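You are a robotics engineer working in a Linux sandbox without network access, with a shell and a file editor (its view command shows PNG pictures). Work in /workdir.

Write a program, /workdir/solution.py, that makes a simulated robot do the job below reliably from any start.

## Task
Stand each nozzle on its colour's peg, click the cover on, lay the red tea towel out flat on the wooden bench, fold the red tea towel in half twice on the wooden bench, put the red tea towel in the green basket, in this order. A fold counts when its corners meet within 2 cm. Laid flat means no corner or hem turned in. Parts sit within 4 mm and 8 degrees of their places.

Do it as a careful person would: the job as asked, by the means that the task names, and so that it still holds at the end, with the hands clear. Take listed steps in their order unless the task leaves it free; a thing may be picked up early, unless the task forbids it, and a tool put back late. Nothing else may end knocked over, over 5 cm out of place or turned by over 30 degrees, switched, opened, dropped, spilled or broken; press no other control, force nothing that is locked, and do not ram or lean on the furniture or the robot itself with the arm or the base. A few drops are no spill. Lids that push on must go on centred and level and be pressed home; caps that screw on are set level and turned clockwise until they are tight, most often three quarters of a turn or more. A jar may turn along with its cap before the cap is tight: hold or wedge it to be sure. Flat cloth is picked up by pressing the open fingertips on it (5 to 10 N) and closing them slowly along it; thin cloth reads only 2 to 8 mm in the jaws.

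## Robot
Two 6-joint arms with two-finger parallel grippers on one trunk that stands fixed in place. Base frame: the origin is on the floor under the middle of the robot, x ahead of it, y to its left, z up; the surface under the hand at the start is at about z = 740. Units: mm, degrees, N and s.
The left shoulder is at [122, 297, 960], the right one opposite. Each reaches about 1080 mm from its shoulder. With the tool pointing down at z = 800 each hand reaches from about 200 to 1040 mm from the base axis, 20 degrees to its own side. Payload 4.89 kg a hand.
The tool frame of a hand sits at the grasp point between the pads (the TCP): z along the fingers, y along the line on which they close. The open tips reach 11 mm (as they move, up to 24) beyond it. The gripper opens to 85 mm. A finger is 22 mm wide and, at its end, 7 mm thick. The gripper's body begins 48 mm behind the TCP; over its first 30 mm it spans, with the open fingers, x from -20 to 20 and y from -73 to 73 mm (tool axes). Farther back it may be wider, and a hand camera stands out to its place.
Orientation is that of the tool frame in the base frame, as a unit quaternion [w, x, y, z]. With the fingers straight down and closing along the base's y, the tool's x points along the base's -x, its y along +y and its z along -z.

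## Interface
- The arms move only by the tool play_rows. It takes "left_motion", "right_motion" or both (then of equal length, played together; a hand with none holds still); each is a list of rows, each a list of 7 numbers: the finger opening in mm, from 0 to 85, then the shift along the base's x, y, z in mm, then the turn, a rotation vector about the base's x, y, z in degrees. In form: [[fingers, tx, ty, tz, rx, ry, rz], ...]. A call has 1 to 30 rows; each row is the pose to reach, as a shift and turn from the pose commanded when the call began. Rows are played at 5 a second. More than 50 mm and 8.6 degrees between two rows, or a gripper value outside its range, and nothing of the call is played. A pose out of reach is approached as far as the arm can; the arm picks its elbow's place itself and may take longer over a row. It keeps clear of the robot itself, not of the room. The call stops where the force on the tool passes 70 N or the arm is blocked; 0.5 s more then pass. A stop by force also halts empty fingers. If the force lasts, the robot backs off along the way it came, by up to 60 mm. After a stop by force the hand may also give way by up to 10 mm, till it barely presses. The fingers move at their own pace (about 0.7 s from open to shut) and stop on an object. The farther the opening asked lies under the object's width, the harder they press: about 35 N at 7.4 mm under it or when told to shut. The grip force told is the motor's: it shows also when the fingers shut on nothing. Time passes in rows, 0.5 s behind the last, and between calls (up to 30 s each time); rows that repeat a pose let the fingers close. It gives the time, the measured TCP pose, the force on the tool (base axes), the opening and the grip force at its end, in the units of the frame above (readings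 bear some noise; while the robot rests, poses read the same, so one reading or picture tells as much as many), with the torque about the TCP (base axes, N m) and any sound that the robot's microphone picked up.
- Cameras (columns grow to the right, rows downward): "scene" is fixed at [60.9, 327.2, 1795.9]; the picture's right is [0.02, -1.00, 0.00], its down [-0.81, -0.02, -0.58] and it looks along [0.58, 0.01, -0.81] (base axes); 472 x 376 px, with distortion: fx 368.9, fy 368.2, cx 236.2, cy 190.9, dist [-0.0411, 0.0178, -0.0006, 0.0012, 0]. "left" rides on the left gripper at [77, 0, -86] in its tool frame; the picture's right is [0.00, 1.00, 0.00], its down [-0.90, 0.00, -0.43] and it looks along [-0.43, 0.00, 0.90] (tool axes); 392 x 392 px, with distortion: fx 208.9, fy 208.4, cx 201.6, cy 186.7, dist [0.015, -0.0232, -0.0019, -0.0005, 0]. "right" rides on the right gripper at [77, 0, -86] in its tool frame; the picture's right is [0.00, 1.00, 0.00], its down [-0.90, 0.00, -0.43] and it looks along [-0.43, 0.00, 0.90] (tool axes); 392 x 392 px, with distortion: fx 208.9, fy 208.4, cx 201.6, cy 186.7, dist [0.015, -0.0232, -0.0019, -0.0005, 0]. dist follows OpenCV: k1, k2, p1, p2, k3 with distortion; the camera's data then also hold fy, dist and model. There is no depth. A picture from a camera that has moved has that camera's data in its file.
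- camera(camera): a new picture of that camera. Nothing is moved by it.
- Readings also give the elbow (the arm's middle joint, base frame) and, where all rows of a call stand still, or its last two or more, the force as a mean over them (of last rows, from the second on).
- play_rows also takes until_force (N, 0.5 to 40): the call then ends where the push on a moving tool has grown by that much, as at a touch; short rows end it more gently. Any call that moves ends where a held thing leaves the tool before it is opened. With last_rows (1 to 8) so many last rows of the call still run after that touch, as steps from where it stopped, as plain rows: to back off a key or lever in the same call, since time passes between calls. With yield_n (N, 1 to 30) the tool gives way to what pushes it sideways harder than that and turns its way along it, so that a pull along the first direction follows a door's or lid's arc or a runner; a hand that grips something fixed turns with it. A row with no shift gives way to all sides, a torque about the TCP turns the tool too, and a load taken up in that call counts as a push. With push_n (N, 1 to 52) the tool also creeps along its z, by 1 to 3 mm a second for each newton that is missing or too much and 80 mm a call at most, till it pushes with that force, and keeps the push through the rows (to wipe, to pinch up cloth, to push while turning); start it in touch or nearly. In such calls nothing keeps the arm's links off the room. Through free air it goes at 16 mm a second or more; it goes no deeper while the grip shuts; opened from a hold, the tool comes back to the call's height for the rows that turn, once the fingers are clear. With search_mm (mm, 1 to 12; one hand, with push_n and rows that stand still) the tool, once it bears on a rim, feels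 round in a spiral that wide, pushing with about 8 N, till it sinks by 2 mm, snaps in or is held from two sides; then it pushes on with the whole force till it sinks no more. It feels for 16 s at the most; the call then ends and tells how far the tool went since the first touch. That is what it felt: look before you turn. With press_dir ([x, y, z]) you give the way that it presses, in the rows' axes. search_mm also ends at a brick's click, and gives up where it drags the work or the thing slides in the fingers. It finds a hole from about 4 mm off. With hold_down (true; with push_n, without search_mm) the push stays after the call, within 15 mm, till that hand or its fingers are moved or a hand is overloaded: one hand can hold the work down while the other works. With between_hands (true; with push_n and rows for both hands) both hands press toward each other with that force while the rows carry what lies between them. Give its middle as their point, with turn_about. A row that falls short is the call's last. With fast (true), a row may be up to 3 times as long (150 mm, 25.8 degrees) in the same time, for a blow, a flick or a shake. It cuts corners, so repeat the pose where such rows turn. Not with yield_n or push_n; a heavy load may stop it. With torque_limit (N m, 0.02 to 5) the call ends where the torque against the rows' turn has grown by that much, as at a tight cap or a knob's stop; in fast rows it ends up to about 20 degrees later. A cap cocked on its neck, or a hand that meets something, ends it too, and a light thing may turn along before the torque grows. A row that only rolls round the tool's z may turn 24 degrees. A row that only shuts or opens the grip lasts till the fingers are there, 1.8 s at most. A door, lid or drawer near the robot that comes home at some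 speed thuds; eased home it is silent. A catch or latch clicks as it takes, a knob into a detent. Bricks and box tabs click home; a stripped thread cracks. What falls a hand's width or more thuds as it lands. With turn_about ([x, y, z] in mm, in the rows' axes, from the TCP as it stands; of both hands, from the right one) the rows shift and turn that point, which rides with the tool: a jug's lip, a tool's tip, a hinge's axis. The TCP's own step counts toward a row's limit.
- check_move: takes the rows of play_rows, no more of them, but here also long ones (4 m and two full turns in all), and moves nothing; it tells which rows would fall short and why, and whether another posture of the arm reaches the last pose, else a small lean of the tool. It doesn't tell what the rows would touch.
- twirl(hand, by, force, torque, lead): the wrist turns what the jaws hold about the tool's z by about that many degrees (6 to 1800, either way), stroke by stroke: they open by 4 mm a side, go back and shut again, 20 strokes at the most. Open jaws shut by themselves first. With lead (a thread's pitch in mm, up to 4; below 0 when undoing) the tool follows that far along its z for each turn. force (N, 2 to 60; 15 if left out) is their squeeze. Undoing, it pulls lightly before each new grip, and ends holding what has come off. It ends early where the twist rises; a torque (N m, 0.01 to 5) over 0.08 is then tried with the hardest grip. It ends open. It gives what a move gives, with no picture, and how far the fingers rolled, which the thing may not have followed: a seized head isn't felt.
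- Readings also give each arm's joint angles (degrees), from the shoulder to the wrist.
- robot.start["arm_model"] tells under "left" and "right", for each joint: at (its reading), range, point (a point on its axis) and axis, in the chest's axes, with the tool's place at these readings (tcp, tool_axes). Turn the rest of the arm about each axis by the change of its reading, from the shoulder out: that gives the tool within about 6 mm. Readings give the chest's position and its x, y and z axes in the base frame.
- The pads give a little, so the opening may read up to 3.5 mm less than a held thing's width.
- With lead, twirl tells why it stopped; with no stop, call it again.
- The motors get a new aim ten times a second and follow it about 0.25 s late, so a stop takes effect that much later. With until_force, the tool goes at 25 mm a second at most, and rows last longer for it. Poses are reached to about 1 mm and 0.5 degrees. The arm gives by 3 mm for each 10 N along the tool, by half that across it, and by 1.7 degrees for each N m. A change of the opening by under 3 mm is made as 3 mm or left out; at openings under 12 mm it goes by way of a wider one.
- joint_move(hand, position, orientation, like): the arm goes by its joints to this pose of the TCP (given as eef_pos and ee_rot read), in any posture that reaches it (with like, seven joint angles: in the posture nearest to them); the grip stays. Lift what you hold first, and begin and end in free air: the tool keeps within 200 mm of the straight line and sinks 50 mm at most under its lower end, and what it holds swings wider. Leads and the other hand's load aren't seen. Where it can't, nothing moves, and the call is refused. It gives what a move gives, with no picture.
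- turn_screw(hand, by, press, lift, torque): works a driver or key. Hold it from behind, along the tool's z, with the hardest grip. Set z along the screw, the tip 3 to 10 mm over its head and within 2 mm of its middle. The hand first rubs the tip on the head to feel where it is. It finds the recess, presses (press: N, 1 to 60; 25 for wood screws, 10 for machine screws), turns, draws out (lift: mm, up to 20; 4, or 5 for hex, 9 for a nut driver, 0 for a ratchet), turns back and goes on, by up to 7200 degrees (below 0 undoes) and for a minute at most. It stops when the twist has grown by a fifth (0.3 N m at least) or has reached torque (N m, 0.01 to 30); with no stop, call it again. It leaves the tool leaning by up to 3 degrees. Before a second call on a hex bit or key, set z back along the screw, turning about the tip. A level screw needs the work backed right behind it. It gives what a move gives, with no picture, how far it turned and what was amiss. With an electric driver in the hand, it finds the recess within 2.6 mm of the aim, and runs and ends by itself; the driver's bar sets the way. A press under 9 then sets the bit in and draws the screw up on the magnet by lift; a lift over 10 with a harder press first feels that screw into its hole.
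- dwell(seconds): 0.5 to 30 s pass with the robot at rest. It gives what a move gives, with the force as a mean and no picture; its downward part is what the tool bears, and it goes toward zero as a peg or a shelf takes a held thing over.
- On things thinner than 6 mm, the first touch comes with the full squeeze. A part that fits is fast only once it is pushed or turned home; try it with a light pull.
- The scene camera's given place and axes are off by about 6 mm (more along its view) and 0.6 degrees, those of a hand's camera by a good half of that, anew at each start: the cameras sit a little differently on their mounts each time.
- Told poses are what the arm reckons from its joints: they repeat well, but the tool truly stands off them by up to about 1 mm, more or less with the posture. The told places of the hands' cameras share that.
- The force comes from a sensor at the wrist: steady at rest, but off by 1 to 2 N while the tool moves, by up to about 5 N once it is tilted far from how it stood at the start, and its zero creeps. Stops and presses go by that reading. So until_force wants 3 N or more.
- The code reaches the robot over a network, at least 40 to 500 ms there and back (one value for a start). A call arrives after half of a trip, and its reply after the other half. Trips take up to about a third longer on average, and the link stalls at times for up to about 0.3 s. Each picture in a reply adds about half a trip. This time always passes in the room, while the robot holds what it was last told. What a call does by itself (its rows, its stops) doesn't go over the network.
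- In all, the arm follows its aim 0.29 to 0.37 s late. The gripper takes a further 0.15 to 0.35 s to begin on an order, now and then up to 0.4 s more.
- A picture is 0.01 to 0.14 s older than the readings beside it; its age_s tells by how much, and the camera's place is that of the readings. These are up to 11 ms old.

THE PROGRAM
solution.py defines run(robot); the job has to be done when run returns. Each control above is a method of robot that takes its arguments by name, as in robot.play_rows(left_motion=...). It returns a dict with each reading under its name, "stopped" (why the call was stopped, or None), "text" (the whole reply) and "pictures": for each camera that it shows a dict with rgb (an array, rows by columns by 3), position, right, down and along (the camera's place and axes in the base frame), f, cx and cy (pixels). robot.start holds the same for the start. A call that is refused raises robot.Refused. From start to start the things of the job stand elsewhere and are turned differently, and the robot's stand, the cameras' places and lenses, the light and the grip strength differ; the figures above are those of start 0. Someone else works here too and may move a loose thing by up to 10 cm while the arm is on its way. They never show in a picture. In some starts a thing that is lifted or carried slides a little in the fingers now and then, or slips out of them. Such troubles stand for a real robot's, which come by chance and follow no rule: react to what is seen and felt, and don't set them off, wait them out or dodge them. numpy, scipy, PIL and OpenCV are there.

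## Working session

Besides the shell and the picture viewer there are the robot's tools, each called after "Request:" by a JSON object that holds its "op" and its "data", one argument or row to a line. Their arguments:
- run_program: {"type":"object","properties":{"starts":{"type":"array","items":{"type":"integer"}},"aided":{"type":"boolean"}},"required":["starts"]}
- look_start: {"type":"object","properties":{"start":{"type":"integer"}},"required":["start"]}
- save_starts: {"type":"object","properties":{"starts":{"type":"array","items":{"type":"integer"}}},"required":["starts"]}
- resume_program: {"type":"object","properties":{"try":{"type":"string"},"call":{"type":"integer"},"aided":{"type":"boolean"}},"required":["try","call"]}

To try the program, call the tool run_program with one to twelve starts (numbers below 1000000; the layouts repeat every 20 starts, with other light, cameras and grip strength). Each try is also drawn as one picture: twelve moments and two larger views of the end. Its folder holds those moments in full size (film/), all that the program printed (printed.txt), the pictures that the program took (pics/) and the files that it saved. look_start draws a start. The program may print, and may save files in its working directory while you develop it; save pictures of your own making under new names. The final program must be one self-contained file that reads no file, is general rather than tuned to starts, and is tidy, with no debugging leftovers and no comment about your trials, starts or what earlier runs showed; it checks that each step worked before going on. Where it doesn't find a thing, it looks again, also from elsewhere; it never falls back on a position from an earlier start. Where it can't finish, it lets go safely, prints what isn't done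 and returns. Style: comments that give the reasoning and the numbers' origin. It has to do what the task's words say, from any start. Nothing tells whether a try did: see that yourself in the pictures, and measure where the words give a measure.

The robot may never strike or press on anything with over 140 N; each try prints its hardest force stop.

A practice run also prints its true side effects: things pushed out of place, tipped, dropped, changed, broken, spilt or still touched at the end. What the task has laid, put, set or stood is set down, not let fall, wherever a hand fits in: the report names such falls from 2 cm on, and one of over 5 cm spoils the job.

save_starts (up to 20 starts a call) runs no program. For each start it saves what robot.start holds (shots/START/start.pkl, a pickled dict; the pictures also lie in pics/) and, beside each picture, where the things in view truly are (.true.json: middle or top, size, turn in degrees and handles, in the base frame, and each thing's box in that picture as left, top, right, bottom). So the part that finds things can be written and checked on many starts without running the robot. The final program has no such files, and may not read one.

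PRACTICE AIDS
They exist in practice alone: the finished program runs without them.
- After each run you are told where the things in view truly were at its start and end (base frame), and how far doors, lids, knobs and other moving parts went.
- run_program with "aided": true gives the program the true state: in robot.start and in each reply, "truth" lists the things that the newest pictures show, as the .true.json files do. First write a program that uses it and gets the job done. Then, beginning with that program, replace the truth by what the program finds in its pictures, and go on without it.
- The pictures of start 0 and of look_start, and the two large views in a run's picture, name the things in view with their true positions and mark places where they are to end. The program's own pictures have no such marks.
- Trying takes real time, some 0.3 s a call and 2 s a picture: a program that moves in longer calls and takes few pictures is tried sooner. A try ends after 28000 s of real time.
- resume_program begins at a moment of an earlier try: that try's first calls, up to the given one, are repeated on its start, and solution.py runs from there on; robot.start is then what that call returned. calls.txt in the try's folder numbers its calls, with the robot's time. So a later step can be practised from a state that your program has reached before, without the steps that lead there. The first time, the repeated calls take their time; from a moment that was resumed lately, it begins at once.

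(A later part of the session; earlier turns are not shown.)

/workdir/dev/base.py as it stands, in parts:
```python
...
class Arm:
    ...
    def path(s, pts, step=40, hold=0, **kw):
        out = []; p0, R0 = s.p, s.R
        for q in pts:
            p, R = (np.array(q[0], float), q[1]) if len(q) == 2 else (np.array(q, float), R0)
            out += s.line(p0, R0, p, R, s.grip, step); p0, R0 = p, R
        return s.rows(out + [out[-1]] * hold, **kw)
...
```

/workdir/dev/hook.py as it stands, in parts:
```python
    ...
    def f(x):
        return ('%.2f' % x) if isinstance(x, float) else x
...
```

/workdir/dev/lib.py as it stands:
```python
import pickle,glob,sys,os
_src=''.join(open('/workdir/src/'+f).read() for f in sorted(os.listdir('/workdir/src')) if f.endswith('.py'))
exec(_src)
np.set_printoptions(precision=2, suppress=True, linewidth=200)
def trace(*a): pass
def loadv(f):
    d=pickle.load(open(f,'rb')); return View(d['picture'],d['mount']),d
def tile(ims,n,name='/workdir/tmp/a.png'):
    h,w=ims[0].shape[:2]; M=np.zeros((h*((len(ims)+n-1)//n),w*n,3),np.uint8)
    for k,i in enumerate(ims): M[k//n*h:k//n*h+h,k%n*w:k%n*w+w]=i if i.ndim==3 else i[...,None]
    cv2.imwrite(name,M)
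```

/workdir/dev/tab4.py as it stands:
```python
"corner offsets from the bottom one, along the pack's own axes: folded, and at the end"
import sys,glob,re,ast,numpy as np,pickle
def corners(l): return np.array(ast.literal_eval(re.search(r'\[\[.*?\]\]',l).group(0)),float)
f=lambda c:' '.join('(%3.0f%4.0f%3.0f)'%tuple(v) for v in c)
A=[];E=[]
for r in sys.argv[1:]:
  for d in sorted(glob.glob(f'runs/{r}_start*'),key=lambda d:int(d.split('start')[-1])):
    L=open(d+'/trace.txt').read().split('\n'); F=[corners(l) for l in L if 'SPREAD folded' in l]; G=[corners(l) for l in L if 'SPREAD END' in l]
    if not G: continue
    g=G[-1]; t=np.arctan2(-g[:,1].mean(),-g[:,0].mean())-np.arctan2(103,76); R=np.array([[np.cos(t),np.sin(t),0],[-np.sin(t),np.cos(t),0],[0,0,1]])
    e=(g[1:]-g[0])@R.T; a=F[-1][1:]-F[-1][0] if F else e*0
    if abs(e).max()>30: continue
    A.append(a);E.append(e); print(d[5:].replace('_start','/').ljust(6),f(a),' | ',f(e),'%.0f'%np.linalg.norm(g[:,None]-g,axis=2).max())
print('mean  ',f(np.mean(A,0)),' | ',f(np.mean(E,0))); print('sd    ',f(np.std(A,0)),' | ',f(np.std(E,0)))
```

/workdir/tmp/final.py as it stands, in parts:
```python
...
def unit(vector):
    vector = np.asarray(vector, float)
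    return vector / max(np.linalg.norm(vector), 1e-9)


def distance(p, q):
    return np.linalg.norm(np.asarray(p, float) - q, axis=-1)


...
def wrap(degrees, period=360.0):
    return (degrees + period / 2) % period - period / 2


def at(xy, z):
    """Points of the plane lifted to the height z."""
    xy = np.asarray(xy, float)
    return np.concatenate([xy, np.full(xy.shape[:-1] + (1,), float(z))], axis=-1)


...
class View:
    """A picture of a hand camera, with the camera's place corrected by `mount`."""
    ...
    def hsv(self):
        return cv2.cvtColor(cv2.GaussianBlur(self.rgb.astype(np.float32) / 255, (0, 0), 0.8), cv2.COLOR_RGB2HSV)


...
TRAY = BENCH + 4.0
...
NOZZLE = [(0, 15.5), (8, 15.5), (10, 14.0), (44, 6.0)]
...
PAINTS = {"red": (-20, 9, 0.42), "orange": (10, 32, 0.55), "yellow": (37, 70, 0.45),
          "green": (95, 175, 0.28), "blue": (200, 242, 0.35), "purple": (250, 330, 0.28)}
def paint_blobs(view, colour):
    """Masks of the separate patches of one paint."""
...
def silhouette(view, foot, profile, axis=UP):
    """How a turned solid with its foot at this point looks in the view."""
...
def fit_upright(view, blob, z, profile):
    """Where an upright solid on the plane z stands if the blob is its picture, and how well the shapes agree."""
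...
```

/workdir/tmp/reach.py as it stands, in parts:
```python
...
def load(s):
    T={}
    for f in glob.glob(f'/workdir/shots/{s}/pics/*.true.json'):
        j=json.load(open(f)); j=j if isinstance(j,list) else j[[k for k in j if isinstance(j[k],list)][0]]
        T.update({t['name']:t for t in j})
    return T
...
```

Request:
{"op": "run_program", "data": {
  "starts": [43,44,45,46,47,48,49,50,51,52,53,54],
  "aided": true
}}

```text
start 43: the program ran to its end; ended at 510 s after 276 calls; force stops 0; side effects: none; picture: runs/098_start43/film.png
truly, at the start (base frame, mm): red piping nozzle middle [477.0, 197.0, 766.0], turned -135.0 degrees; orange piping nozzle middle [368.0, 222.0, 766.0], turned -135.0 degrees; yellow piping nozzle middle [544.0, 130.0, 766.0], turned -135.0 degrees; green piping nozzle middle [410.0, 264.0, 766.0], turned -135.0 degrees; blue piping nozzle middle [502.0, 88.0, 766.0], turned -135.0 degrees; purple piping nozzle middle [435.0, 155.0, 766.0], turned -135.0 degrees; case cover middle [504.0, 334.0, 784.0], turned -135.0 degrees; red tea towel middle [741.0, 460.0, 759.0], its own corners [[838.0, 461.0, 741.0], [822.0, 387.0, 741.0], [622.0, 502.0, 741.0], [749.0, 606.0, 741.0]], 26% lying open; wooden bench top [890.0, 327.0, 740.0], turned -135.0 degrees; towel basket top [1032.0, 706.0, 744.0], turned -139.0 degrees; nozzle leaflet middle [855.0, -64.0, 873.0], turned -138.0 degrees; nozzle tray middle [511.0, 231.0, 746.0], turned -135.0 degrees; nozzle case middle [614.0, 224.0, 765.0], turned -135.0 degrees
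truly, at the end (base frame, mm): red piping nozzle middle [590.0, 198.0, 782.0], turned 108.0 degrees; orange piping nozzle middle [629.0, 188.0, 782.0], turned -140.0 degrees; yellow piping nozzle middle [655.0, 215.0, 782.0], turned -97.0 degrees; green piping nozzle middle [645.0, 251.0, 782.0], turned 150.0 degrees; blue piping nozzle middle [608.0, 262.0, 782.0], turned -97.0 degrees; purple piping nozzle middle [580.0, 236.0, 782.0], turned -40.0 degrees; case cover middle [617.0, 225.0, 793.0], turned -103.0 degrees; red tea towel middle [998.0, 698.0, 752.0], its own corners [[873.0, 714.0, 745.0], [878.0, 714.0, 747.0], [875.0, 717.0, 749.0], [880.0, 713.0, 760.0]], 24% lying open; wooden bench top [890.0, 327.0, 740.0], turned -135.0 degrees; towel basket top [1018.0, 692.0, 744.0], turned -139.0 degrees
Done.

start 44: the program ran to its end; ended at 177 s after 115 calls; force stops 0; side effects: none; picture: runs/098_start44/film.png
truly, at the start (base frame, mm): red piping nozzle middle [477.0, 197.0, 766.0], turned -135.0 degrees; orange piping nozzle middle [368.0, 222.0, 766.0], turned -135.0 degrees; yellow piping nozzle middle [544.0, 130.0, 766.0], turned -135.0 degrees; green piping nozzle middle [410.0, 264.0, 766.0], turned -135.0 degrees; blue piping nozzle middle [502.0, 88.0, 766.0], turned -135.0 degrees; purple piping nozzle middle [435.0, 155.0, 766.0], turned -135.0 degrees; case cover middle [504.0, 334.0, 784.0], turned -135.0 degrees; red tea towel middle [741.0, 460.0, 759.0], its own corners [[838.0, 461.0, 741.0], [822.0, 387.0, 741.0], [622.0, 502.0, 741.0], [749.0, 606.0, 741.0]], 26% lying open; wooden bench top [890.0, 327.0, 740.0], turned -135.0 degrees; towel basket top [1017.0, 717.0, 744.0], turned -127.0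 degrees; nozzle leaflet middle [805.0, -74.0, 873.0], turned -140.0 degrees; nozzle tray middle [511.0, 231.0, 746.0], turned -135.0 degrees; nozzle case middle [614.0, 224.0, 765.0], turned -135.0 degrees
truly, at the end (base frame, mm): red piping nozzle middle [590.0, 197.0, 782.0], turned 115.0 degrees; orange piping nozzle middle [628.0, 187.0, 782.0], turned -143.0 degrees; yellow piping nozzle middle [655.0, 215.0, 782.0], turned -96.0 degrees; green piping nozzle middle [410.0, 264.0, 766.0], turned -135.0 degrees; blue piping nozzle middle [607.0, 262.0, 782.0], turned -96.0 degrees; purple piping nozzle middle [579.0, 233.0, 782.0], turned -36.0 degrees; case cover middle [504.0, 334.0, 784.0], turned -135.0 degrees; red tea towel middle [741.0, 460.0, 759.0], its own corners [[838.0, 461.0, 741.0], [822.0, 387.0, 741.0], [622.0, 502.0, 741.0], [749.0, 606.0, 741.0]], 26% lying open; wooden bench top [890.0, 327.0, 740.0], turned -135.0 degrees; towel basket top [1017.0, 717.0, 744.0], turned -127.0 degrees; nozzle case middle [616.0, 224.0, 765.0], turned -134.0 degrees; nozzle tray middle [511.0, 231.0, 746.0], turned -135.0 degrees; nozzle leaflet middle [805.0, -74.0, 873.0], turned -140.0 degrees
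Stopped: no nozzle stands on these pegs: green
Not done: stand the nozzles on their pegs; click the cover on; lay the towel flat; fold it twice; put it in the basket

start 45: the program ran to its end; ended at 490 s after 287 calls; force stops 0; side effects: none; picture: runs/098_start45/film.png
truly, at the start (base frame, mm): red piping nozzle middle [513.0, 91.0, 766.0], turned -135.0 degrees; orange piping nozzle middle [403.0, 116.0, 766.0], turned -135.0 degrees; yellow piping nozzle middle [580.0, 24.0, 766.0], turned -135.0 degrees; green piping nozzle middle [445.0, 158.0, 766.0], turned -135.0 degrees; blue piping nozzle middle [537.0, -18.0, 766.0], turned -135.0 degrees; purple piping nozzle middle [470.0, 49.0, 766.0], turned -135.0 degrees; case cover middle [540.0, 228.0, 784.0], turned -135.0 degrees; red tea towel middle [777.0, 354.0, 759.0], its own corners [[874.0, 355.0, 741.0], [857.0, 281.0, 741.0], [657.0, 396.0, 741.0], [785.0, 500.0, 741.0]], 26% lying open; wooden bench top [925.0, 221.0, 740.0], turned -135.0 degrees; towel basket top [989.0, 544.0, 744.0], turned -133.0 degrees; nozzle case middle [650.0, 118.0, 765.0], turned -135.0 degrees; nozzle tray middle [547.0, 125.0, 746.0], turned -135.0 degrees; nozzle leaflet middle [896.0, -212.0, 873.0], turned -135.0 degrees
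truly, at the end (base frame, mm): red piping nozzle middle [627.0, 90.0, 782.0], turned -68.0 degrees; orange piping nozzle middle [664.0, 80.0, 782.0], turned -151.0 degrees; yellow piping nozzle middle [691.0, 108.0, 782.0], turned 87.0 degrees; green piping nozzle middle [681.0, 145.0, 782.0], turned 160.0 degrees; blue piping nozzle middle [642.0, 155.0, 782.0], turned -90.0 degrees; purple piping nozzle middle [616.0, 128.0, 782.0], turned 142.0 degrees; case cover middle [653.0, 118.0, 793.0], turned -99.0 degrees; red tea towel middle [950.0, 479.0, 755.0], its own corners [[927.0, 303.0, 741.0], [860.0, 347.0, 745.0], [861.0, 565.0, 745.0], [856.0, 566.0, 755.0]], 36% lying open; wooden bench top [925.0, 221.0, 740.0], turned -135.0 degrees; towel basket top [989.0, 544.0, 744.0], turned -133.0 degrees; green basket middle [989.0, 544.0, 760.0], turned -133.0 degrees
Stopped: the towel lies on the basket's rim
Not done: fold it twice; put it in the basket

start 46: the program ran to its end; ended at 517 s after 277 calls; force stops 0; side effects: none; picture: runs/098_start46/film.png
truly, at the start (base frame, mm): red piping nozzle middle [477.0, 197.0, 766.0], turned -135.0 degrees; orange piping nozzle middle [368.0, 222.0, 766.0], turned -135.0 degrees; yellow piping nozzle middle [544.0, 130.0, 766.0], turned -135.0 degrees; green piping nozzle middle [410.0, 264.0, 766.0], turned -135.0 degrees; blue piping nozzle middle [502.0, 88.0, 766.0], turned -135.0 degrees; purple piping nozzle middle [435.0, 155.0, 766.0], turned -135.0 degrees; case cover middle [504.0, 334.0, 784.0], turned -135.0 degrees; red tea towel middle [741.0, 460.0, 759.0], its own corners [[838.0, 461.0, 741.0], [822.0, 387.0, 741.0], [622.0, 502.0, 741.0], [749.0, 606.0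, 741.0]], 26% lying open; wooden bench top [890.0, 327.0, 740.0], turned -135.0 degrees; towel basket top [938.0, 671.0, 744.0], turned -139.0 degrees; nozzle leaflet middle [866.0, -12.0, 873.0], turned -133.0 degrees; nozzle tray middle [511.0, 231.0, 746.0], turned -135.0 degrees; nozzle case middle [614.0, 224.0, 765.0], turned -135.0 degrees
truly, at the end (base frame, mm): red piping nozzle middle [593.0, 192.0, 782.0], turned 109.0 degrees; orange piping nozzle middle [630.0, 182.0, 782.0], turned -139.0 degrees; yellow piping nozzle middle [657.0, 210.0, 782.0], turned -96.0 degrees; green piping nozzle middle [647.0, 248.0, 782.0], turned 163.0 degrees; blue piping nozzle middle [609.0, 257.0, 782.0], turned -96.0 degrees; purple piping nozzle middle [582.0, 230.0, 782.0], turned -40.0 degrees; case cover middle [619.0, 221.0, 793.0], turned -103.0 degrees; red tea towel middle [927.0, 670.0, 748.0], its own corners [[802.0, 697.0, 745.0], [806.0, 691.0, 747.0], [805.0, 708.0, 747.0], [809.0, 698.0, 755.0]], 25% lying open; wooden bench top [890.0, 327.0, 740.0], turned -135.0 degrees; towel basket top [943.0, 675.0, 744.0], turned -139.0 degrees; green basket middle [943.0, 675.0, 760.0], turned -139.0 degrees
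Done.

start 47: the program ran to its end; ended at 456 s after 260 calls; force stops 0; side effects: none; picture: runs/098_start47/film.png
truly, at the start (base frame, mm): red piping nozzle middle [477.0, 197.0, 766.0], turned -135.0 degrees; orange piping nozzle middle [368.0, 222.0, 766.0], turned -135.0 degrees; yellow piping nozzle middle [544.0, 130.0, 766.0], turned -135.0 degrees; green piping nozzle middle [410.0, 264.0, 766.0], turned -135.0 degrees; blue piping nozzle middle [502.0, 88.0, 766.0], turned -135.0 degrees; purple piping nozzle middle [435.0, 155.0, 766.0], turned -135.0 degrees; case cover middle [504.0, 334.0, 784.0], turned -135.0 degrees; red tea towel middle [741.0, 460.0, 759.0], its own corners [[838.0, 461.0, 741.0], [822.0, 387.0, 741.0], [622.0, 502.0, 741.0], [749.0, 606.0, 741.0]], 26% lying open; wooden bench top [890.0, 327.0, 740.0], turned -135.0 degrees; nozzle leaflet middle [813.0, -76.0, 873.0], turned -140.0 degrees; nozzle tray middle [511.0, 231.0, 746.0], turned -135.0 degrees; nozzle case middle [614.0, 224.0, 765.0], turned -135.0 degrees
truly, at the end (base frame, mm): red piping nozzle middle [590.0, 193.0, 782.0], turned 107.0 degrees; orange piping nozzle middle [628.0, 183.0, 782.0], turned 167.0 degrees; yellow piping nozzle middle [655.0, 211.0, 782.0], turned -92.0 degrees; green piping nozzle middle [645.0, 247.0, 782.0], turned 150.0 degrees; blue piping nozzle middle [608.0, 258.0, 782.0], turned -97.0 degrees; purple piping nozzle middle [581.0, 231.0, 782.0], turned -41.0 degrees; case cover middle [617.0, 221.0, 793.0], turned -103.0 degrees; red tea towel middle [1006.0, 701.0, 751.0], its own corners [[883.0, 694.0, 750.0], [887.0, 692.0, 751.0], [882.0, 697.0, 752.0], [887.0, 692.0, 759.0]],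 25% lying open; wooden bench top [890.0, 327.0, 740.0], turned -135.0 degrees; towel basket top [1022.0, 699.0, 744.0], turned -125.0 degrees
Done.

start 48: the program ran to its end; ended at 542 s after 296 calls; force stops 0; side effects: none; picture: runs/098_start48/film.png
truly, at the start (base frame, mm): red piping nozzle middle [477.0, 197.0, 766.0], turned -135.0 degrees; orange piping nozzle middle [368.0, 222.0, 766.0], turned -135.0 degrees; yellow piping nozzle middle [544.0, 130.0, 766.0], turned -135.0 degrees; green piping nozzle middle [410.0, 264.0, 766.0], turned -135.0 degrees; blue piping nozzle middle [502.0, 88.0, 766.0], turned -135.0 degrees; purple piping nozzle middle [435.0, 155.0, 766.0], turned -135.0 degrees; case cover middle [504.0, 334.0, 784.0], turned -135.0 degrees; red tea towel middle [741.0, 460.0, 759.0], its own corners [[838.0, 461.0, 741.0], [822.0, 387.0, 741.0], [622.0, 502.0, 741.0], [749.0, 606.0, 741.0]], 26% lying open; wooden bench top [890.0, 327.0, 740.0], turned -135.0 degrees; towel basket top [940.0, 684.0, 744.0], turned -127.0 degrees; nozzle tray middle [511.0, 231.0, 746.0], turned -135.0 degrees; nozzle case middle [614.0, 224.0, 765.0], turned -135.0 degrees; nozzle leaflet middle [889.0, -61.0, 873.0], turned -137.0 degrees
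truly, at the end (base frame, mm): red piping nozzle middle [588.0, 200.0, 782.0], turned 108.0 degrees; orange piping nozzle middle [626.0, 189.0, 782.0], turned -137.0 degrees; yellow piping nozzle middle [653.0, 215.0, 782.0], turned -99.0 degrees; green piping nozzle middle [645.0, 252.0, 782.0], turned 156.0 degrees; blue piping nozzle middle [608.0, 265.0, 782.0], turned -99.0 degrees; purple piping nozzle middle [579.0, 237.0, 782.0], turned -38.0 degrees; case cover middle [616.0, 226.0, 793.0], turned -103.0 degrees; red tea towel middle [926.0, 677.0, 748.0], its own corners [[801.0, 673.0, 745.0], [800.0, 676.0, 747.0], [800.0, 679.0, 751.0], [803.0, 677.0, 755.0]], 26% lying open; wooden bench top [890.0, 327.0, 740.0], turned -135.0 degrees; towel basket top [940.0, 684.0, 744.0], turned -127.0 degrees; green basket middle [940.0, 684.0, 760.0], turned -127.0 degrees
Done.

start 49: the program ran to its end; ended at 458 s after 262 calls; force stops 0; side effects: none; picture: runs/098_start49/film.png
truly, at the start (base frame, mm): red piping nozzle middle [477.0, 197.0, 766.0], turned -135.0 degrees; orange piping nozzle middle [368.0, 222.0, 766.0], turned -135.0 degrees; yellow piping nozzle middle [544.0, 130.0, 766.0], turned -135.0 degrees; green piping nozzle middle [410.0, 264.0, 766.0], turned -135.0 degrees; blue piping nozzle middle [502.0, 88.0, 766.0], turned -135.0 degrees; purple piping nozzle middle [435.0, 155.0, 766.0], turned -135.0 degrees; case cover middle [504.0, 334.0, 784.0], turned -135.0 degrees; red tea towel middle [741.0, 460.0, 759.0], its own corners [[838.0, 461.0, 741.0], [822.0, 387.0, 741.0], [622.0, 502.0, 741.0], [749.0, 606.0, 741.0]], 26% lying open; wooden bench top [890.0, 327.0, 740.0], turned -135.0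 degrees; towel basket top [987.0, 697.0, 744.0], turned -111.0 degrees; nozzle leaflet middle [840.0, -81.0, 873.0], turned -138.0 degrees; nozzle tray middle [511.0, 231.0, 746.0], turned -135.0 degrees; nozzle case middle [614.0, 224.0, 765.0], turned -135.0 degrees
truly, at the end (base frame, mm): red piping nozzle middle [594.0, 188.0, 782.0], turned 109.0 degrees; orange piping nozzle middle [632.0, 179.0, 782.0], turned -139.0 degrees; yellow piping nozzle middle [658.0, 206.0, 782.0], turned -91.0 degrees; green piping nozzle middle [647.0, 244.0, 782.0], turned 152.0 degrees; blue piping nozzle middle [609.0, 253.0, 782.0], turned -96.0 degrees; purple piping nozzle middle [582.0, 225.0, 782.0], turned -39.0 degrees; case cover middle [620.0, 216.0, 793.0], turned -103.0 degrees; red tea towel middle [967.0, 690.0, 753.0], its own corners [[849.0, 654.0, 748.0], [855.0, 655.0, 749.0], [847.0, 658.0, 751.0], [855.0, 652.0, 759.0]], 24% lying open; wooden bench top [890.0, 327.0, 740.0], turned -135.0 degrees; towel basket top [987.0, 697.0, 744.0], turned -111.0 degrees
Done.

start 50: the program ran to its end; ended at 543 s after 283 calls; force stops 0; side effects: none; picture: runs/098_start50/film.png
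truly, at the start (base frame, mm): red piping nozzle middle [477.0, 197.0, 766.0], turned -135.0 degrees; orange piping nozzle middle [368.0, 222.0, 766.0], turned -135.0 degrees; yellow piping nozzle middle [544.0, 130.0, 766.0], turned -135.0 degrees; green piping nozzle middle [410.0, 264.0, 766.0], turned -135.0 degrees; blue piping nozzle middle [502.0, 88.0, 766.0], turned -135.0 degrees; purple piping nozzle middle [435.0, 155.0, 766.0], turned -135.0 degrees; case cover middle [504.0, 334.0, 784.0], turned -135.0 degrees; red tea towel middle [741.0, 460.0, 759.0], its own corners [[838.0, 461.0, 741.0], [822.0, 387.0, 741.0], [622.0, 502.0, 741.0], [749.0, 606.0, 741.0]], 26% lying open; wooden bench top [890.0, 327.0, 740.0], turned -135.0 degrees; towel basket top [1013.0, 692.0, 744.0], turned -152.0 degrees; nozzle tray middle [511.0, 231.0, 746.0], turned -135.0 degrees; nozzle leaflet middle [800.0, -91.0, 873.0], turned -127.0 degrees; nozzle case middle [614.0, 224.0, 765.0], turned -135.0 degrees
truly, at the end (base frame, mm): red piping nozzle middle [590.0, 195.0, 782.0], turned 112.0 degrees; orange piping nozzle middle [629.0, 184.0, 782.0], turned -144.0 degrees; yellow piping nozzle middle [655.0, 213.0, 782.0], turned -98.0 degrees; green piping nozzle middle [646.0, 249.0, 782.0], turned 150.0 degrees; blue piping nozzle middle [609.0, 260.0, 782.0], turned -98.0 degrees; purple piping nozzle middle [580.0, 233.0, 782.0], turned -38.0 degrees; case cover middle [618.0, 222.0, 793.0], turned -103.0 degrees; red tea towel middle [995.0, 701.0, 749.0], its own corners [[877.0, 756.0, 745.0], [882.0, 752.0, 747.0], [883.0, 756.0, 749.0], [883.0, 744.0, 757.0]], 26% lying open; wooden bench top [890.0, 327.0, 740.0], turned -135.0 degrees; towel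 basket top [1013.0, 692.0, 744.0], turned -152.0 degrees
truly, parts that move: door lever turns from 0 (shut) to 40 (open) degrees: -0 at the start, -0 to -0 on the way, -0 at the end
Done.

start 51: the program ran to its end; ended at 489 s after 249 calls; force stops 0; side effects: none; picture: runs/098_start51/film.png
truly, at the start (base frame, mm): red piping nozzle middle [583.0, 233.0, 766.0], turned -135.0 degrees; orange piping nozzle middle [474.0, 257.0, 766.0], turned -135.0 degrees; yellow piping nozzle middle [651.0, 165.0, 766.0], turned -135.0 degrees; green piping nozzle middle [516.0, 300.0, 766.0], turned -135.0 degrees; blue piping nozzle middle [608.0, 123.0, 766.0], turned -135.0 degrees; purple piping nozzle middle [541.0, 190.0, 766.0], turned -135.0 degrees; case cover middle [610.0, 370.0, 784.0], turned -135.0 degrees; red tea towel middle [846.0, 495.0, 759.0], its own corners [[944.0, 497.0, 741.0], [928.0, 422.0, 741.0], [731.0, 543.0, 741.0], [847.0, 643.0, 741.0]], 26% lying open; wooden bench top [996.0, 362.0, 740.0], turned -135.0 degrees; towel basket top [1039.0, 665.0, 744.0], turned -111.0 degrees; nozzle tray middle [617.0, 267.0, 746.0], turned -135.0 degrees; nozzle case middle [721.0, 260.0, 765.0], turned -135.0 degrees
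truly, at the end (base frame, mm): red piping nozzle middle [696.0, 234.0, 782.0], turned 106.0 degrees; orange piping nozzle middle [734.0, 224.0, 782.0], turned -137.0 degrees; yellow piping nozzle middle [761.0, 252.0, 782.0], turned -94.0 degrees; green piping nozzle middle [751.0, 288.0, 782.0], turned 150.0 degrees; blue piping nozzle middle [713.0, 298.0, 782.0], turned -103.0 degrees; purple piping nozzle middle [685.0, 272.0, 782.0], turned -48.0 degrees; case cover middle [723.0, 261.0, 793.0], turned -101.0 degrees; red tea towel middle [1021.0, 667.0, 754.0], its own corners [[909.0, 627.0, 745.0], [913.0, 624.0, 746.0], [908.0, 623.0, 746.0], [915.0, 625.0, 759.0]], 24% lying open; wooden bench top [996.0, 362.0, 740.0], turned -135.0 degrees; towel basket top [1043.0, 669.0, 744.0], turned -111.0 degrees; green basket middle [1043.0, 669.0, 760.0], turned -111.0 degrees
Done.

start 52: the program ran to its end; ended at 537 s after 271 calls; force stops 0; side effects: none; picture: runs/098_start52/film.png
truly, at the start (base frame, mm): red piping nozzle middle [477.0, 197.0, 766.0], turned -135.0 degrees; orange piping nozzle middle [368.0, 222.0, 766.0], turned -135.0 degrees; yellow piping nozzle middle [544.0, 130.0, 766.0], turned -135.0 degrees; green piping nozzle middle [410.0, 264.0, 766.0], turned -135.0 degrees; blue piping nozzle middle [502.0, 88.0, 766.0], turned -135.0 degrees; purple piping nozzle middle [435.0, 155.0, 766.0], turned -135.0 degrees; case cover middle [504.0, 334.0, 784.0], turned -135.0 degrees; red tea towel middle [741.0, 460.0, 759.0], its own corners [[838.0, 461.0, 741.0], [822.0, 387.0, 741.0], [622.0, 502.0, 741.0], [749.0, 606.0, 741.0]], 26% lying open; wooden bench top [890.0, 327.0, 740.0], turned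 -135.0 degrees; towel basket top [997.0, 671.0, 744.0], turned -123.0 degrees; nozzle tray middle [511.0, 231.0, 746.0], turned -135.0 degrees; nozzle leaflet middle [838.0, -126.0, 873.0], turned -134.0 degrees; nozzle case middle [614.0, 224.0, 765.0], turned -135.0 degrees
truly, at the end (base frame, mm): red piping nozzle middle [596.0, 191.0, 782.0], turned 113.0 degrees; orange piping nozzle middle [634.0, 181.0, 782.0], turned 174.0 degrees; yellow piping nozzle middle [661.0, 208.0, 782.0], turned -90.0 degrees; green piping nozzle middle [650.0, 246.0, 782.0], turned 151.0 degrees; blue piping nozzle middle [611.0, 255.0, 782.0], turned -96.0 degrees; purple piping nozzle middle [585.0, 228.0, 782.0], turned -36.0 degrees; case cover middle [622.0, 219.0, 793.0], turned -103.0 degrees; red tea towel middle [978.0, 671.0, 748.0], its own corners [[850.0, 656.0, 745.0], [852.0, 656.0, 747.0], [853.0, 654.0, 751.0], [860.0, 651.0, 759.0]], 26% lying open; wooden bench top [890.0, 327.0, 740.0], turned -135.0 degrees; towel basket top [997.0, 671.0, 744.0], turned -123.0 degrees; green basket middle [997.0, 671.0, 760.0], turned -123.0 degrees
Done.

start 53: the program ran to its end; ended at 564 s after 264 calls; force stops 0; side effects: none; picture: runs/098_start53/film.png
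truly, at the start (base frame, mm): red piping nozzle middle [513.0, 303.0, 766.0], turned -135.0 degrees; orange piping nozzle middle [403.0, 328.0, 766.0], turned -135.0 degrees; yellow piping nozzle middle [580.0, 236.0, 766.0], turned -135.0 degrees; green piping nozzle middle [445.0, 371.0, 766.0], turned -135.0 degrees; blue piping nozzle middle [537.0, 194.0, 766.0], turned -135.0 degrees; purple piping nozzle middle [470.0, 261.0, 766.0], turned -135.0 degrees; case cover middle [540.0, 441.0, 784.0], turned -135.0 degrees; red tea towel middle [777.0, 566.0, 759.0], its own corners [[874.0, 567.0, 741.0], [857.0, 493.0, 741.0], [657.0, 608.0, 741.0], [785.0, 712.0, 741.0]], 26% lying open; wooden bench top [925.0, 433.0, 740.0], turned -135.0 degrees; towel basket top [1006.0, 792.0, 744.0], turned -139.0 degrees; nozzle tray middle [547.0, 337.0, 746.0], turned -135.0 degrees; nozzle case middle [650.0, 330.0, 765.0], turned -135.0 degrees; nozzle leaflet middle [853.0, 34.0, 873.0], turned -138.0 degrees
truly, at the end (base frame, mm): red piping nozzle middle [625.0, 306.0, 782.0], turned 110.0 degrees; orange piping nozzle middle [663.0, 295.0, 782.0], turned -143.0 degrees; yellow piping nozzle middle [690.0, 321.0, 782.0], turned -94.0 degrees; green piping nozzle middle [682.0, 358.0, 782.0], turned 155.0 degrees; blue piping nozzle middle [644.0, 370.0, 782.0], turned -109.0 degrees; purple piping nozzle middle [616.0, 344.0, 782.0], turned -57.0 degrees; case cover middle [653.0, 332.0, 793.0], turned -106.0 degrees; red tea towel middle [966.0, 780.0, 751.0], its own corners [[843.0, 800.0, 746.0], [850.0, 800.0, 748.0], [846.0, 804.0, 749.0], [850.0, 802.0, 757.0]], 25% lying open; wooden bench top [925.0, 433.0, 740.0], turned -135.0 degrees; towel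 basket top [985.0, 771.0, 744.0], turned -139.0 degrees; green basket middle [985.0, 771.0, 760.0], turned -139.0 degrees
Done.

start 54: the program ran to its end; ended at 716 s after 329 calls; force stops 0; side effects: none; picture: runs/098_start54/film.png
truly, at the start (base frame, mm): red piping nozzle middle [477.0, 197.0, 766.0], turned -135.0 degrees; orange piping nozzle middle [368.0, 222.0, 766.0], turned -135.0 degrees; yellow piping nozzle middle [544.0, 130.0, 766.0], turned -135.0 degrees; green piping nozzle middle [410.0, 264.0, 766.0], turned -135.0 degrees; blue piping nozzle middle [502.0, 88.0, 766.0], turned -135.0 degrees; purple piping nozzle middle [435.0, 155.0, 766.0], turned -135.0 degrees; case cover middle [504.0, 334.0, 784.0], turned -135.0 degrees; red tea towel middle [741.0, 460.0, 759.0], its own corners [[838.0, 461.0, 741.0], [822.0, 387.0, 741.0], [622.0, 502.0, 741.0], [749.0, 606.0, 741.0]], 26% lying open; wooden bench top [890.0, 327.0, 740.0], turned -135.0 degrees; towel basket top [963.0, 647.0, 744.0], turned -159.0 degrees; nozzle leaflet middle [855.0, -52.0, 873.0], turned -141.0 degrees; nozzle tray middle [511.0, 231.0, 746.0], turned -135.0 degrees; nozzle case middle [614.0, 224.0, 765.0], turned -135.0 degrees
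truly, at the end (base frame, mm): red piping nozzle middle [589.0, 196.0, 782.0], turned 112.0 degrees; orange piping nozzle middle [627.0, 187.0, 782.0], turned -144.0 degrees; yellow piping nozzle middle [653.0, 215.0, 782.0], turned -91.0 degrees; green piping nozzle middle [643.0, 251.0, 782.0], turned 151.0 degrees; blue piping nozzle middle [605.0, 262.0, 782.0], turned -97.0 degrees; purple piping nozzle middle [578.0, 234.0, 782.0], turned -38.0 degrees; case cover middle [616.0, 224.0, 793.0], turned -103.0 degrees; red tea towel middle [944.0, 655.0, 748.0], its own corners [[839.0, 719.0, 746.0], [838.0, 721.0, 748.0], [840.0, 730.0, 751.0], [840.0, 721.0, 756.0]], 26% lying open; wooden bench top [890.0, 327.0, 740.0], turned -135.0 degrees; towel basket top [966.0, 650.0, 744.0], turned -158.0 degrees; green basket middle [966.0, 650.0, 760.0], turned -158.0 degrees
Done.
```

```bash
cd /workdir; python3 dev/tab3.py 098;  python3 dev/tab4.py 098 | tail -2; grep -E "FAILED|CRASH|SHORT" runs/098*/trace.txt | cut -c1-200
```

```text
098/43 far(23,-13) mir(14) c2(-5,7) err(4,-3) d(-4,4,12) >(7,0,24) h-22 grip(-6)(-1,6,15)2.30 e(5,0) w139 p(223,149) 8/14 7/17
098/44
098/45 far(24,-18) mir(16) c2(-13,-3) err(2,-2) d(-4,-3,25) >(-1,-6,19) h-22 grip(-9)(-5,-2,12)2.40 e(39,-17) w158 p(232,162) 45/45 272/273
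098/46 far(25,-12) mir(13) c2(-7,3) err(4,2) d(-4,9,16) >(-1,6,17) h-13 >(-1,7,24) h-19 grip(-9)(-5,9,10)2.30 e(-3,5) w142 p(227,153) 18/18 17/17
098/47 far(24,-16) mir(15) c2(-9,-1) err(4,-2) d(-6,3,21) >(2,3,20) h-20 grip(-5)(0,5,12)2.40 e(0,3) w141 p(221,153) 9/13 7/10
098/48 far(24,-13) mir(16) c2(-12,-2) err(8,-1) d(0,9,20) >(5,12,29) h-26 grip(-7)(-2,14,8)2.80 e(2,-2) w137 p(228,153) 9/13 6/11
098/49 far(23,-14) mir(15) c2(-7,0) err(3,0) d(-6,5,20) >(5,3,19) h-15 grip(-4)(1,6,17)2.30 e(3,3) w137 p(222,152) 10/15 10/13
098/50 far(25,-14) mir(16) c2(-6,5) err(2,-2) d(-4,9,25) >(11,0,24) h-17 grip(-3)(3,8,22)2.40 e(2,6) w136 p(222,151) 11/14 13/18
098/51 far(22,-14) mir(13) c2(2,1) err(6,-5) d(-2,0,19) >(10,2,18) h-13 >(9,3,21) h-20 grip(-5)(6,8,17)2.40 e(-1,3) w141 p(223,152) 8/19 7/15
098/52 far(23,-14) mir(14) c2(-10,6) err(3,0) d(-6,5,13) >(4,5,21) h-20 grip(-7)(1,6,8)2.40 e(0,1) w139 p(225,151) 6/16 11/18
098/53 far(25,-16) mir(16) c2(-8,0) err(4,-2) d(-4,5,20) >(9,3,29) h-19 grip(-6)(2,7,21)2.50 e(4,1) w139 p(224,152) 8/13 7/13
098/54 far(23,-12) mir(16) c2(-8,9) err(3,-5) d(-6,4,10) >(-1,12,19) h-18 grip(-5)(-3,12,15)2.30 e(-1,0) w138 p(225,152) 14/14 11/12
mean   (  2   2  2) ( -1  -7  3) ( -3  -1 13)  |  (  2   3  2) (  3  -2  4) (  2   5 12)
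sd     (  2   2  0) (  2   3  3) (  3   4  3)  |  (  2   3  0) (  4   4  2) (  3   4  2)
runs/098_start44/trace.txt:[175] FAILED no nozzle stands on these pegs: green
runs/098_start45/trace.txt:[488] FAILED the towel lies on the basket's rim
runs/098_start53/trace.txt:[200] SHORT click_cover stopped in row 5 (left hand): the held thing left the tool; the commanded pose is now the measured one [  0.2   0.5 -18. ] [-18.9, 7.5, 0.0, 121.6, 1
```

```bash
cd /workdir; grep -E "green|survey" runs/098_start44/trace.txt | cut -c1-150 | head -30; grep -E "cover|push" runs/098_start53/trace.txt | cut -c1-120; grep -A30 "REL far" runs/098_start45/trace.txt | grep -E "REL|hem|cone|free|turned|hover" | cut -c1-150; ls runs/098_start44/pics | grep png | tr '\n' ' '
```

```text
[24] survey [] [504.4 334.8] 1.46
[26] survey ['red', 'orange', 'yellow', 'blue', 'purple'] [507.4 336.8] 1.48
[28] survey ['red', 'orange', 'yellow', 'green', 'blue', 'purple'] [506.4 335.8] 1.47
[143] survey [] [504.9 334.9] 1.46
[145] survey ['green'] [506.9 335.9] 1.43
[153] survey [] [504.9 334.9] 1.47
[155] survey ['green'] [506.9 334.9] 1.47
[164] survey [] [504.9 334.8] 1.49
[166] survey [] [506.9 335.8] 1.44
[169] survey ['green'] [506.9 334.8] 1.42
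[175] FAILED no nozzle stands on these pegs: green
[185] cover [538.5 441.4] 1.65
[200] SHORT click_cover stopped in row 5 (left hand): the held thing left the tool; the commanded pose is now the measur
[202] through cover [0.3 0.5 0.6 0.1 0.3 0.1]
[209] cover [535.5 449.4] 1.73
[210] cover [535.5 449.4] 1.72
[228] through cover [ 0.5  0.3 99.  10.   0.6  0.5]
[235] cover touch [ 0.4 -0.6  0.5] 26.00
[237] push 20 [ 0.8 -0.3  0.1] [-2.4 -1.1 18.4] None
[240] push 36 [ 1.3 -0.5 -4. ] [-4.2 -1.1 32.9] snap
[351] REL far [[36, 415, 0], [-246, 427, 0], [-270, -8, 0], [24, -18, 5]]
[360] hover [-163.  -15.] [-12.8  -8.7]
[364] turned -4 [17.  16.5] [-163.  -15.] True 2.00
[373] cone [-115.5  411.8] [ 7.3 56.8] [-120.9  -22. ] 0.14
[385] hem -119.24 2.40 [-1.5  0.9  1.8]
[385] REL held [[258, 258, -7], [21, 418, -7], [-46, -9, -1], [-51, -11, 11]]
[385] hem skew 0.35 4.35 19.97
[392] REL hang [[-37, 30, -421], [-35, 29, -423], [-45, -6, 11], [-23, 33, 3]]
[404] REL drawn [[-94, -397, -11], [-55, -414, -11], [-44, 10, 8], [-39, 29, 0]]
[408] free end [-148.1    0. ] [ 6.9 56.9] 158.34 9.91
[412] REL down [[-57, 8, -16], [-17, -10, -16], [-46, -5, -5], [-52, -3, 7]]
[463] hem 11.20 2.70 [1.8 0.3 9.4]
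[463] REL held [[-31, 3, -2], [11, -9, -1], [-15, -7, 1], [-21, -14, 4]]
000_left.png 000_right.png 000_scene.png 003_left.png 006_left.png 008_left.png 011_left.png 013_left.png 016_left.png 018_left.png 021_left.png 023_left.png 026_left.png 033_left.png 042_left.png 050_left.png 058_left.png 066_left.png 075_left.png 077_left.png 085_left.png 093_left.png 101_left.png 109_left.png 112_left.png 114_left.png 116_left.png 119_left.png 121_left.png 123_left.png 126_left.png 128_left.png 130_left.png 132_left.png 135_left.png 137_left.png 139_left.png 
```

```bash
cd /workdir; for d in runs/076_start9 runs/076_start19 runs/076_start5 runs/090_start27 runs/098_start45 runs/092_start40 runs/092_start41 runs/098_start4[3678]; do echo -n "${d#runs/} "; grep -hE "REL (hang|drawn)|hem skew" $d/trace.txt | cut -d' ' -f4- | tr -d ',' | tr '\n' ' '; echo; done; python3 - <<'E'
import cv2,numpy as np
d='/workdir/runs/098_start44/pics/'
cv2.imwrite('/workdir/tmp/a.png',np.hstack([cv2.imread(d+'%03d_left.png'%k) for k in (75,116,126,114)]))
E
```

```text
076_start9 5.44 5.44 11.90 [[-56 15 -424] [-32 19 -433] [-48 3 -1] [-36 24 7]] [[-92 -402 -11] [-70 -415 -12] [-48 10 3] [-42 23 6]] 
076_start19 5.01 5.01 13.98 [[-49 0 -426] [-36 0 -428] [-49 -9 8] [-29 34 6]] [[-87 -403 -11] [-73 -411 -12] [-47 14 3] [-49 24 5]] 
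076_start5 1.22 5.22 13.42 [[-66 -8 -428] [-35 -3 -429] [-49 -8 4] [-30 34 1]] [[-92 -411 -12] [-79 -414 -10] [-48 10 -1] [-51 20 -3]] 
090_start27 5.48 5.48 14.74 [[-68 5 -421] [-22 34 -425] [-45 -6 -6] [-36 23 4]] [[-85 -403 -11] [-52 -419 -11] [-44 8 -3] [-41 20 4]] 
098_start45 0.35 4.35 19.97 [[-37 30 -421] [-35 29 -423] [-45 -6 11] [-23 33 3]] [[-94 -397 -11] [-55 -414 -11] [-44 10 8] [-39 29 0]] 
092_start40 4.67 4.67 18.11 [[-22 16 -430] [-29 21 -427] [-48 -4 7] [-39 29 6]] [[-83 -411 -11] [-73 -416 -7] [-46 15 2] [-48 22 -3]] 
092_start41 3.59 3.59 13.02 [[-38 1 -435] [-31 -2 -430] [-52 -6 6] [-44 27 -4]] [[-88 -419 -11] [-81 -415 -9] [-50 10 3] [-61 15 -11]] 
098_start43 7.14 7.14 18.25 [[-53 26 -427] [-57 25 -423] [-48 -1 11] [-37 25 2]] [[-84 -412 -11] [-79 -412 -9] [-48 9 9] [-49 16 -1]] 
098_start46 5.37 5.37 15.55 [[-33 16 -430] [-52 25 -418] [-44 -5 14] [-42 19 3]] [[-76 -418 -10] [-79 -413 -9] [-43 4 14] [-46 15 -4]] 
098_start47 7.10 7.10 16.49 [[-36 8 -431] [-47 2 -424] [-49 -3 11] [-44 21 4]] [[-82 -418 -11] [-82 -415 -9] [-49 7 10] [-49 16 -2]] 
098_start48 11.22 11.22 21.96 [[-19 30 -425] [-46 15 -424] [-50 -6 9] [-52 0 6]] [[-75 -412 -11] [-73 -414 -10] [-48 10 7] [-49 16 1]] 
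```

View /workdir/tmp/a.png

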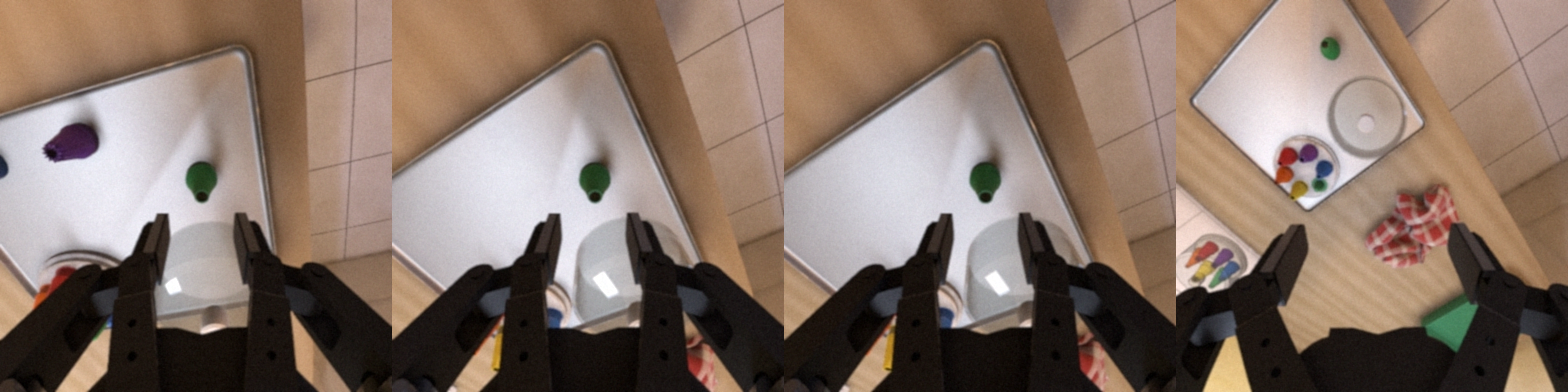

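```bash
cd /workdir; cat > dev/nz.py <<'E'
from lib import *
import json,re
from PIL import Image
def pic(f):
    d=json.load(open(f)); d['rgb']=np.array(Image.open(f[:-5]+'.png').convert('RGB')); return d
def close_views():
    "(run, colour, view, place) for every close look before a pick"
    for d in sorted(glob.glob('/workdir/runs/09[0-28]_start*')+glob.glob('/workdir/runs/1[0-9][0-9]_start*')):
        T=open(d+'/trace.txt').read()
        m=re.search(r'calibration \[([^\]]*)\]',T)
        if not m: continue
        mount=np.array(m.group(1).split(),float); C=[l.split() for l in open(d+'/calls.txt')]
        for t,c,xy in re.findall(r'\[(\d+)\] (\w+) nozzle \[([^\]]*)\]',T):
            k=[x for x in C if x[3]=='camera' and float(x[1])<float(t)+1.5][-1][0]; f=d+'/pics/%03d_left.json'%int(k)
            if os.path.exists(f): yield d.split('/')[-1],c,View(pic(f),mount),np.array(xy.split(),float)
    yield '098_44','green',View(pic('/workdir/runs/098_start44/pics/116_left.json'),np.zeros(6)),np.array([411,264.])
if __name__=='__main__':
  R={c:[] for c in PAINTS}
  for d,c,v,xy in close_views():
    sil=ndimage.binary_erosion(silhouette(v,at(xy,TRAY),NOZZLE[:2]+[(10,14),(30,9.3)])>.5,iterations=2); h=v.hsv()[sil]; mid=np.mean(PAINTS[c][:2])
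    sc=max([0]+[a for p,a in (fit_upright(v,b,TRAY,NOZZLE) for b in paint_blobs(v,c)) if distance(p,xy)<12])
    R[c].append([sc,*np.percentile(mid+wrap(h[:,0]-mid),[10,90]),np.percentile(h[:,1],10),np.percentile(h[:,2],10)])
    if sc<.76: print(d,c,np.array(R[c][-1]))
  for c in R: a=np.array(R[c]); print(c,PAINTS[c],len(a),'min',a.min(0),'med',np.median(a,0),'max',a.max(0))
E
cd dev; python3 nz.py
```

```text
090_start21 red [ 0.73 -1.69  0.91  0.45  0.41]Traceback (most recent call last):
  File "/workdir/dev/nz.py", line 22, in <module>
    R[c].append([sc,*np.percentile(mid+wrap(h[:,0]-mid),[10,90]),np.percentile(h[:,1],10),np.percentile(h[:,2],10)])
                     ~~~~~~~~~~~~~^^^^^^^^^^^^^^^^^^^^^^^^^^^^^^
    return _quantile_unchecked(
        a, q, axis, out, overwrite_input, method, keepdims, weights)
    return _ureduce(a,
                    func=_quantile_ureduce_func,
    ...<5 lines>...
                    overwrite_input=overwrite_input,
                    method=method)
    r = func(a, **kwargs)
    result = _quantile(arr,
                       quantiles=q,
    ...<2 lines>...
                       out=out,
                       weights=wgt)
    slices_having_nans = np.isnan(arr[-1, ...])
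                                  ~~~^^^^^^^^^
IndexError: index -1 is out of bounds for axis 0 with size 0
```

```bash
cd /workdir/dev; sed -i 's/; mid=np.mean(PAINTS\[c\]\[:2\])/; mid=np.mean(PAINTS[c][:2])\n    if len(h)<50 or abs(v.position[2]-TRAY-186)>8: continue/; s/sc<.76/sc<.72/' nz.py; python3 nz.py
```

```text
098_44 green [  0.63  86.31 121.12   0.18   0.22]Traceback (most recent call last):
  File "/workdir/dev/nz.py", line 25, in <module>
    for c in R: a=np.array(R[c]); print(c,PAINTS[c],len(a),'min',a.min(0),'med',np.median(a,0),'max',a.max(0))
                                                                 ~~~~~^^^
    return umr_minimum(a, axis, None, out, keepdims, initial, where)
ValueError: zero-size array to reduction operation minimum which has no identity
```

```bash
cd /workdir/dev; python3 - <<'E'
from nz import *
for i,(d,c,v,xy) in enumerate(close_views()):
    print(d,c,v.position[2]-TRAY,distance(v.position[:2],xy))
    if i>5: break
E
sed -n 20,36p ../runs/098_start43/calls.txt | tr '\n' ';'; grep nozzle ../runs/098_start43/trace.txt | head -2
```

```text
090_start21 red 391.76536999999985 76.38252888543887
090_start21 orange 227.15719 245.7717036286288
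090_start21 green 185.95673 189.1707734802398
090_start22 red 394.05322 62.99260622017792
090_start22 orange 229.22713999999996 242.24082489946815
090_start22 green 188.93106 187.82359368168952
090_start28 red 393.3869299999999 71.08454736855336
20 33.8 s play_rows;21 35.7 s play_rows;22 36.6 s play_rows;23 38.6 s play_rows;24 43.4 s play_rows;25 43.5 s camera;26 45.4 s play_rows;27 47.0 s play_rows;28 49.2 s play_rows;29 50.9 s play_rows;30 52.3 s play_rows;31 55.5 s play_rows;32 55.6 s camera;33 57.6 s play_rows;34 59.5 s play_rows;35 60.5 s play_rows;36 62.9 s play_rows;[32] red nozzle [477.2 198. ] 1.03
[56] orange nozzle [364.8 221.6] 1.34
```

```bash
cd /workdir/dev; cat > nz.py <<'E'
from lib import *
import json,re
from PIL import Image
def pic(f):
    d=json.load(open(f)); d['rgb']=np.array(Image.open(f[:-5]+'.png').convert('RGB')); return d
def close_views():
    "(run, colour, view, place) for every close look before a pick"
    for d in sorted(glob.glob('/workdir/runs/09[0-28]_start*')+glob.glob('/workdir/runs/1[0-9][0-9]_start*')):
        T=open(d+'/trace.txt').read()
        m=re.search(r'calibration \[([^\]]*)\]',T)
        if not m: continue
        mount=np.array(m.group(1).split(),float); N=[(c,np.array(xy.split(),float)) for c,xy in re.findall(r'\] (\w+) nozzle \[([^\]]*)\]',T)]
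        if d.endswith('098_start44'): N.append(('green',np.array([411,264.])))
        for f in sorted(glob.glob(d+'/pics/*_left.json')):
            j=json.load(open(f))
            if abs(j['position'][2]-TRAY-186)>2: continue
            xy=np.array(j['position'][:2])-77*unit(j['along'][:2])*-1
            c=[(c,p) for c,p in N if distance(p,xy)<8]
            if c: yield d.split('/')[-1],c[0][0],View(pic(f),mount),c[0][1]
if __name__=='__main__':
  R={c:[] for c in PAINTS}
  for d,c,v,xy in close_views():
    sil=ndimage.binary_erosion(silhouette(v,at(xy,TRAY),NOZZLE[:2]+[(10,14),(30,9.3)])>.5,iterations=2); h=v.hsv()[sil]; mid=np.mean(PAINTS[c][:2])
    sc=max([0]+[a for p,a in (fit_upright(v,b,TRAY,NOZZLE) for b in paint_blobs(v,c)) if distance(p,xy)<12])
    R[c].append([sc,*np.percentile(mid+wrap(h[:,0]-mid),[10,90]),np.percentile(h[:,1],10),np.percentile(h[:,2],10)])
    if sc<.72: print(d,c,np.array(R[c][-1]))
  for c in R: a=np.array(R[c]); print(c,PAINTS[c],len(a),'min',a.min(0),'med',np.median(a,0),'max',a.max(0))
E
python3 nz.py
```

```text
090_start27 purple [  0.   377.71 386.54   0.03   0.52]
090_start31 red [   0.   -178.94  132.59    0.      1.  ]
092_start29 orange [ 0.7  16.26 21.5   0.5   0.37]
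092_start32 green [  0.69 101.62 123.58   0.28   0.24]
092_start32 orange [ 0.7  11.97 19.48  0.47  0.41]
092_start37 red [  0.   -99.41 -79.82   0.04   0.9 ]
092_start37 green [  0.7   78.65 116.69   0.35   0.19]
092_start38 blue [  0.71 215.07 224.11   0.32   0.22]
092_start39 orange [ 0.72 15.53 22.44  0.52  0.27]
098_start43 orange [ 0.72 15.31 20.65  0.55  0.26]
098_start44 green [  0.68  98.56 120.46   0.27   0.21]
098_start44 green [  0.65 101.6  121.85   0.22   0.21]
098_start44 green [  0.66 103.7  122.72   0.22   0.2 ]
098_start44 green [  0.66 101.49 121.65   0.24   0.2 ]
red (-20, 9, 0.42) 39 min [   0.   -178.94  -79.82    0.      0.21] med [0.83 1.57 5.8  0.63 0.31] max [  0.91   3.67 132.59   0.67   1.  ]
orange (10, 32, 0.55) 34 min [ 0.7   6.83 19.26  0.2   0.26] med [ 0.78 17.62 21.62  0.61  0.35] max [ 0.85 20.43 22.88  0.72  0.47]
yellow (37, 70, 0.45) 34 min [ 0.75 39.67 43.5   0.49  0.24] med [ 0.88 44.92 48.87  0.61  0.37] max [ 0.92 50.18 53.07  0.66  0.54]
green (95, 175, 0.28) 36 min [  0.65  78.65 116.69   0.22   0.17] med [  0.76 110.37 128.23   0.35   0.23] max [  0.89 128.05 140.22   0.43   0.31]
blue (200, 242, 0.35) 33 min [  0.71 213.18 220.92   0.31   0.18] med [  0.78 217.87 224.11   0.43   0.28] max [  0.94 219.65 230.11   0.58   0.35]
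purple (250, 330, 0.28) 36 min [  0.   262.63 277.95   0.03   0.14] med [  0.82 276.84 295.8    0.35   0.25] max [  0.94 377.71 386.54   0.44   0.52]
```

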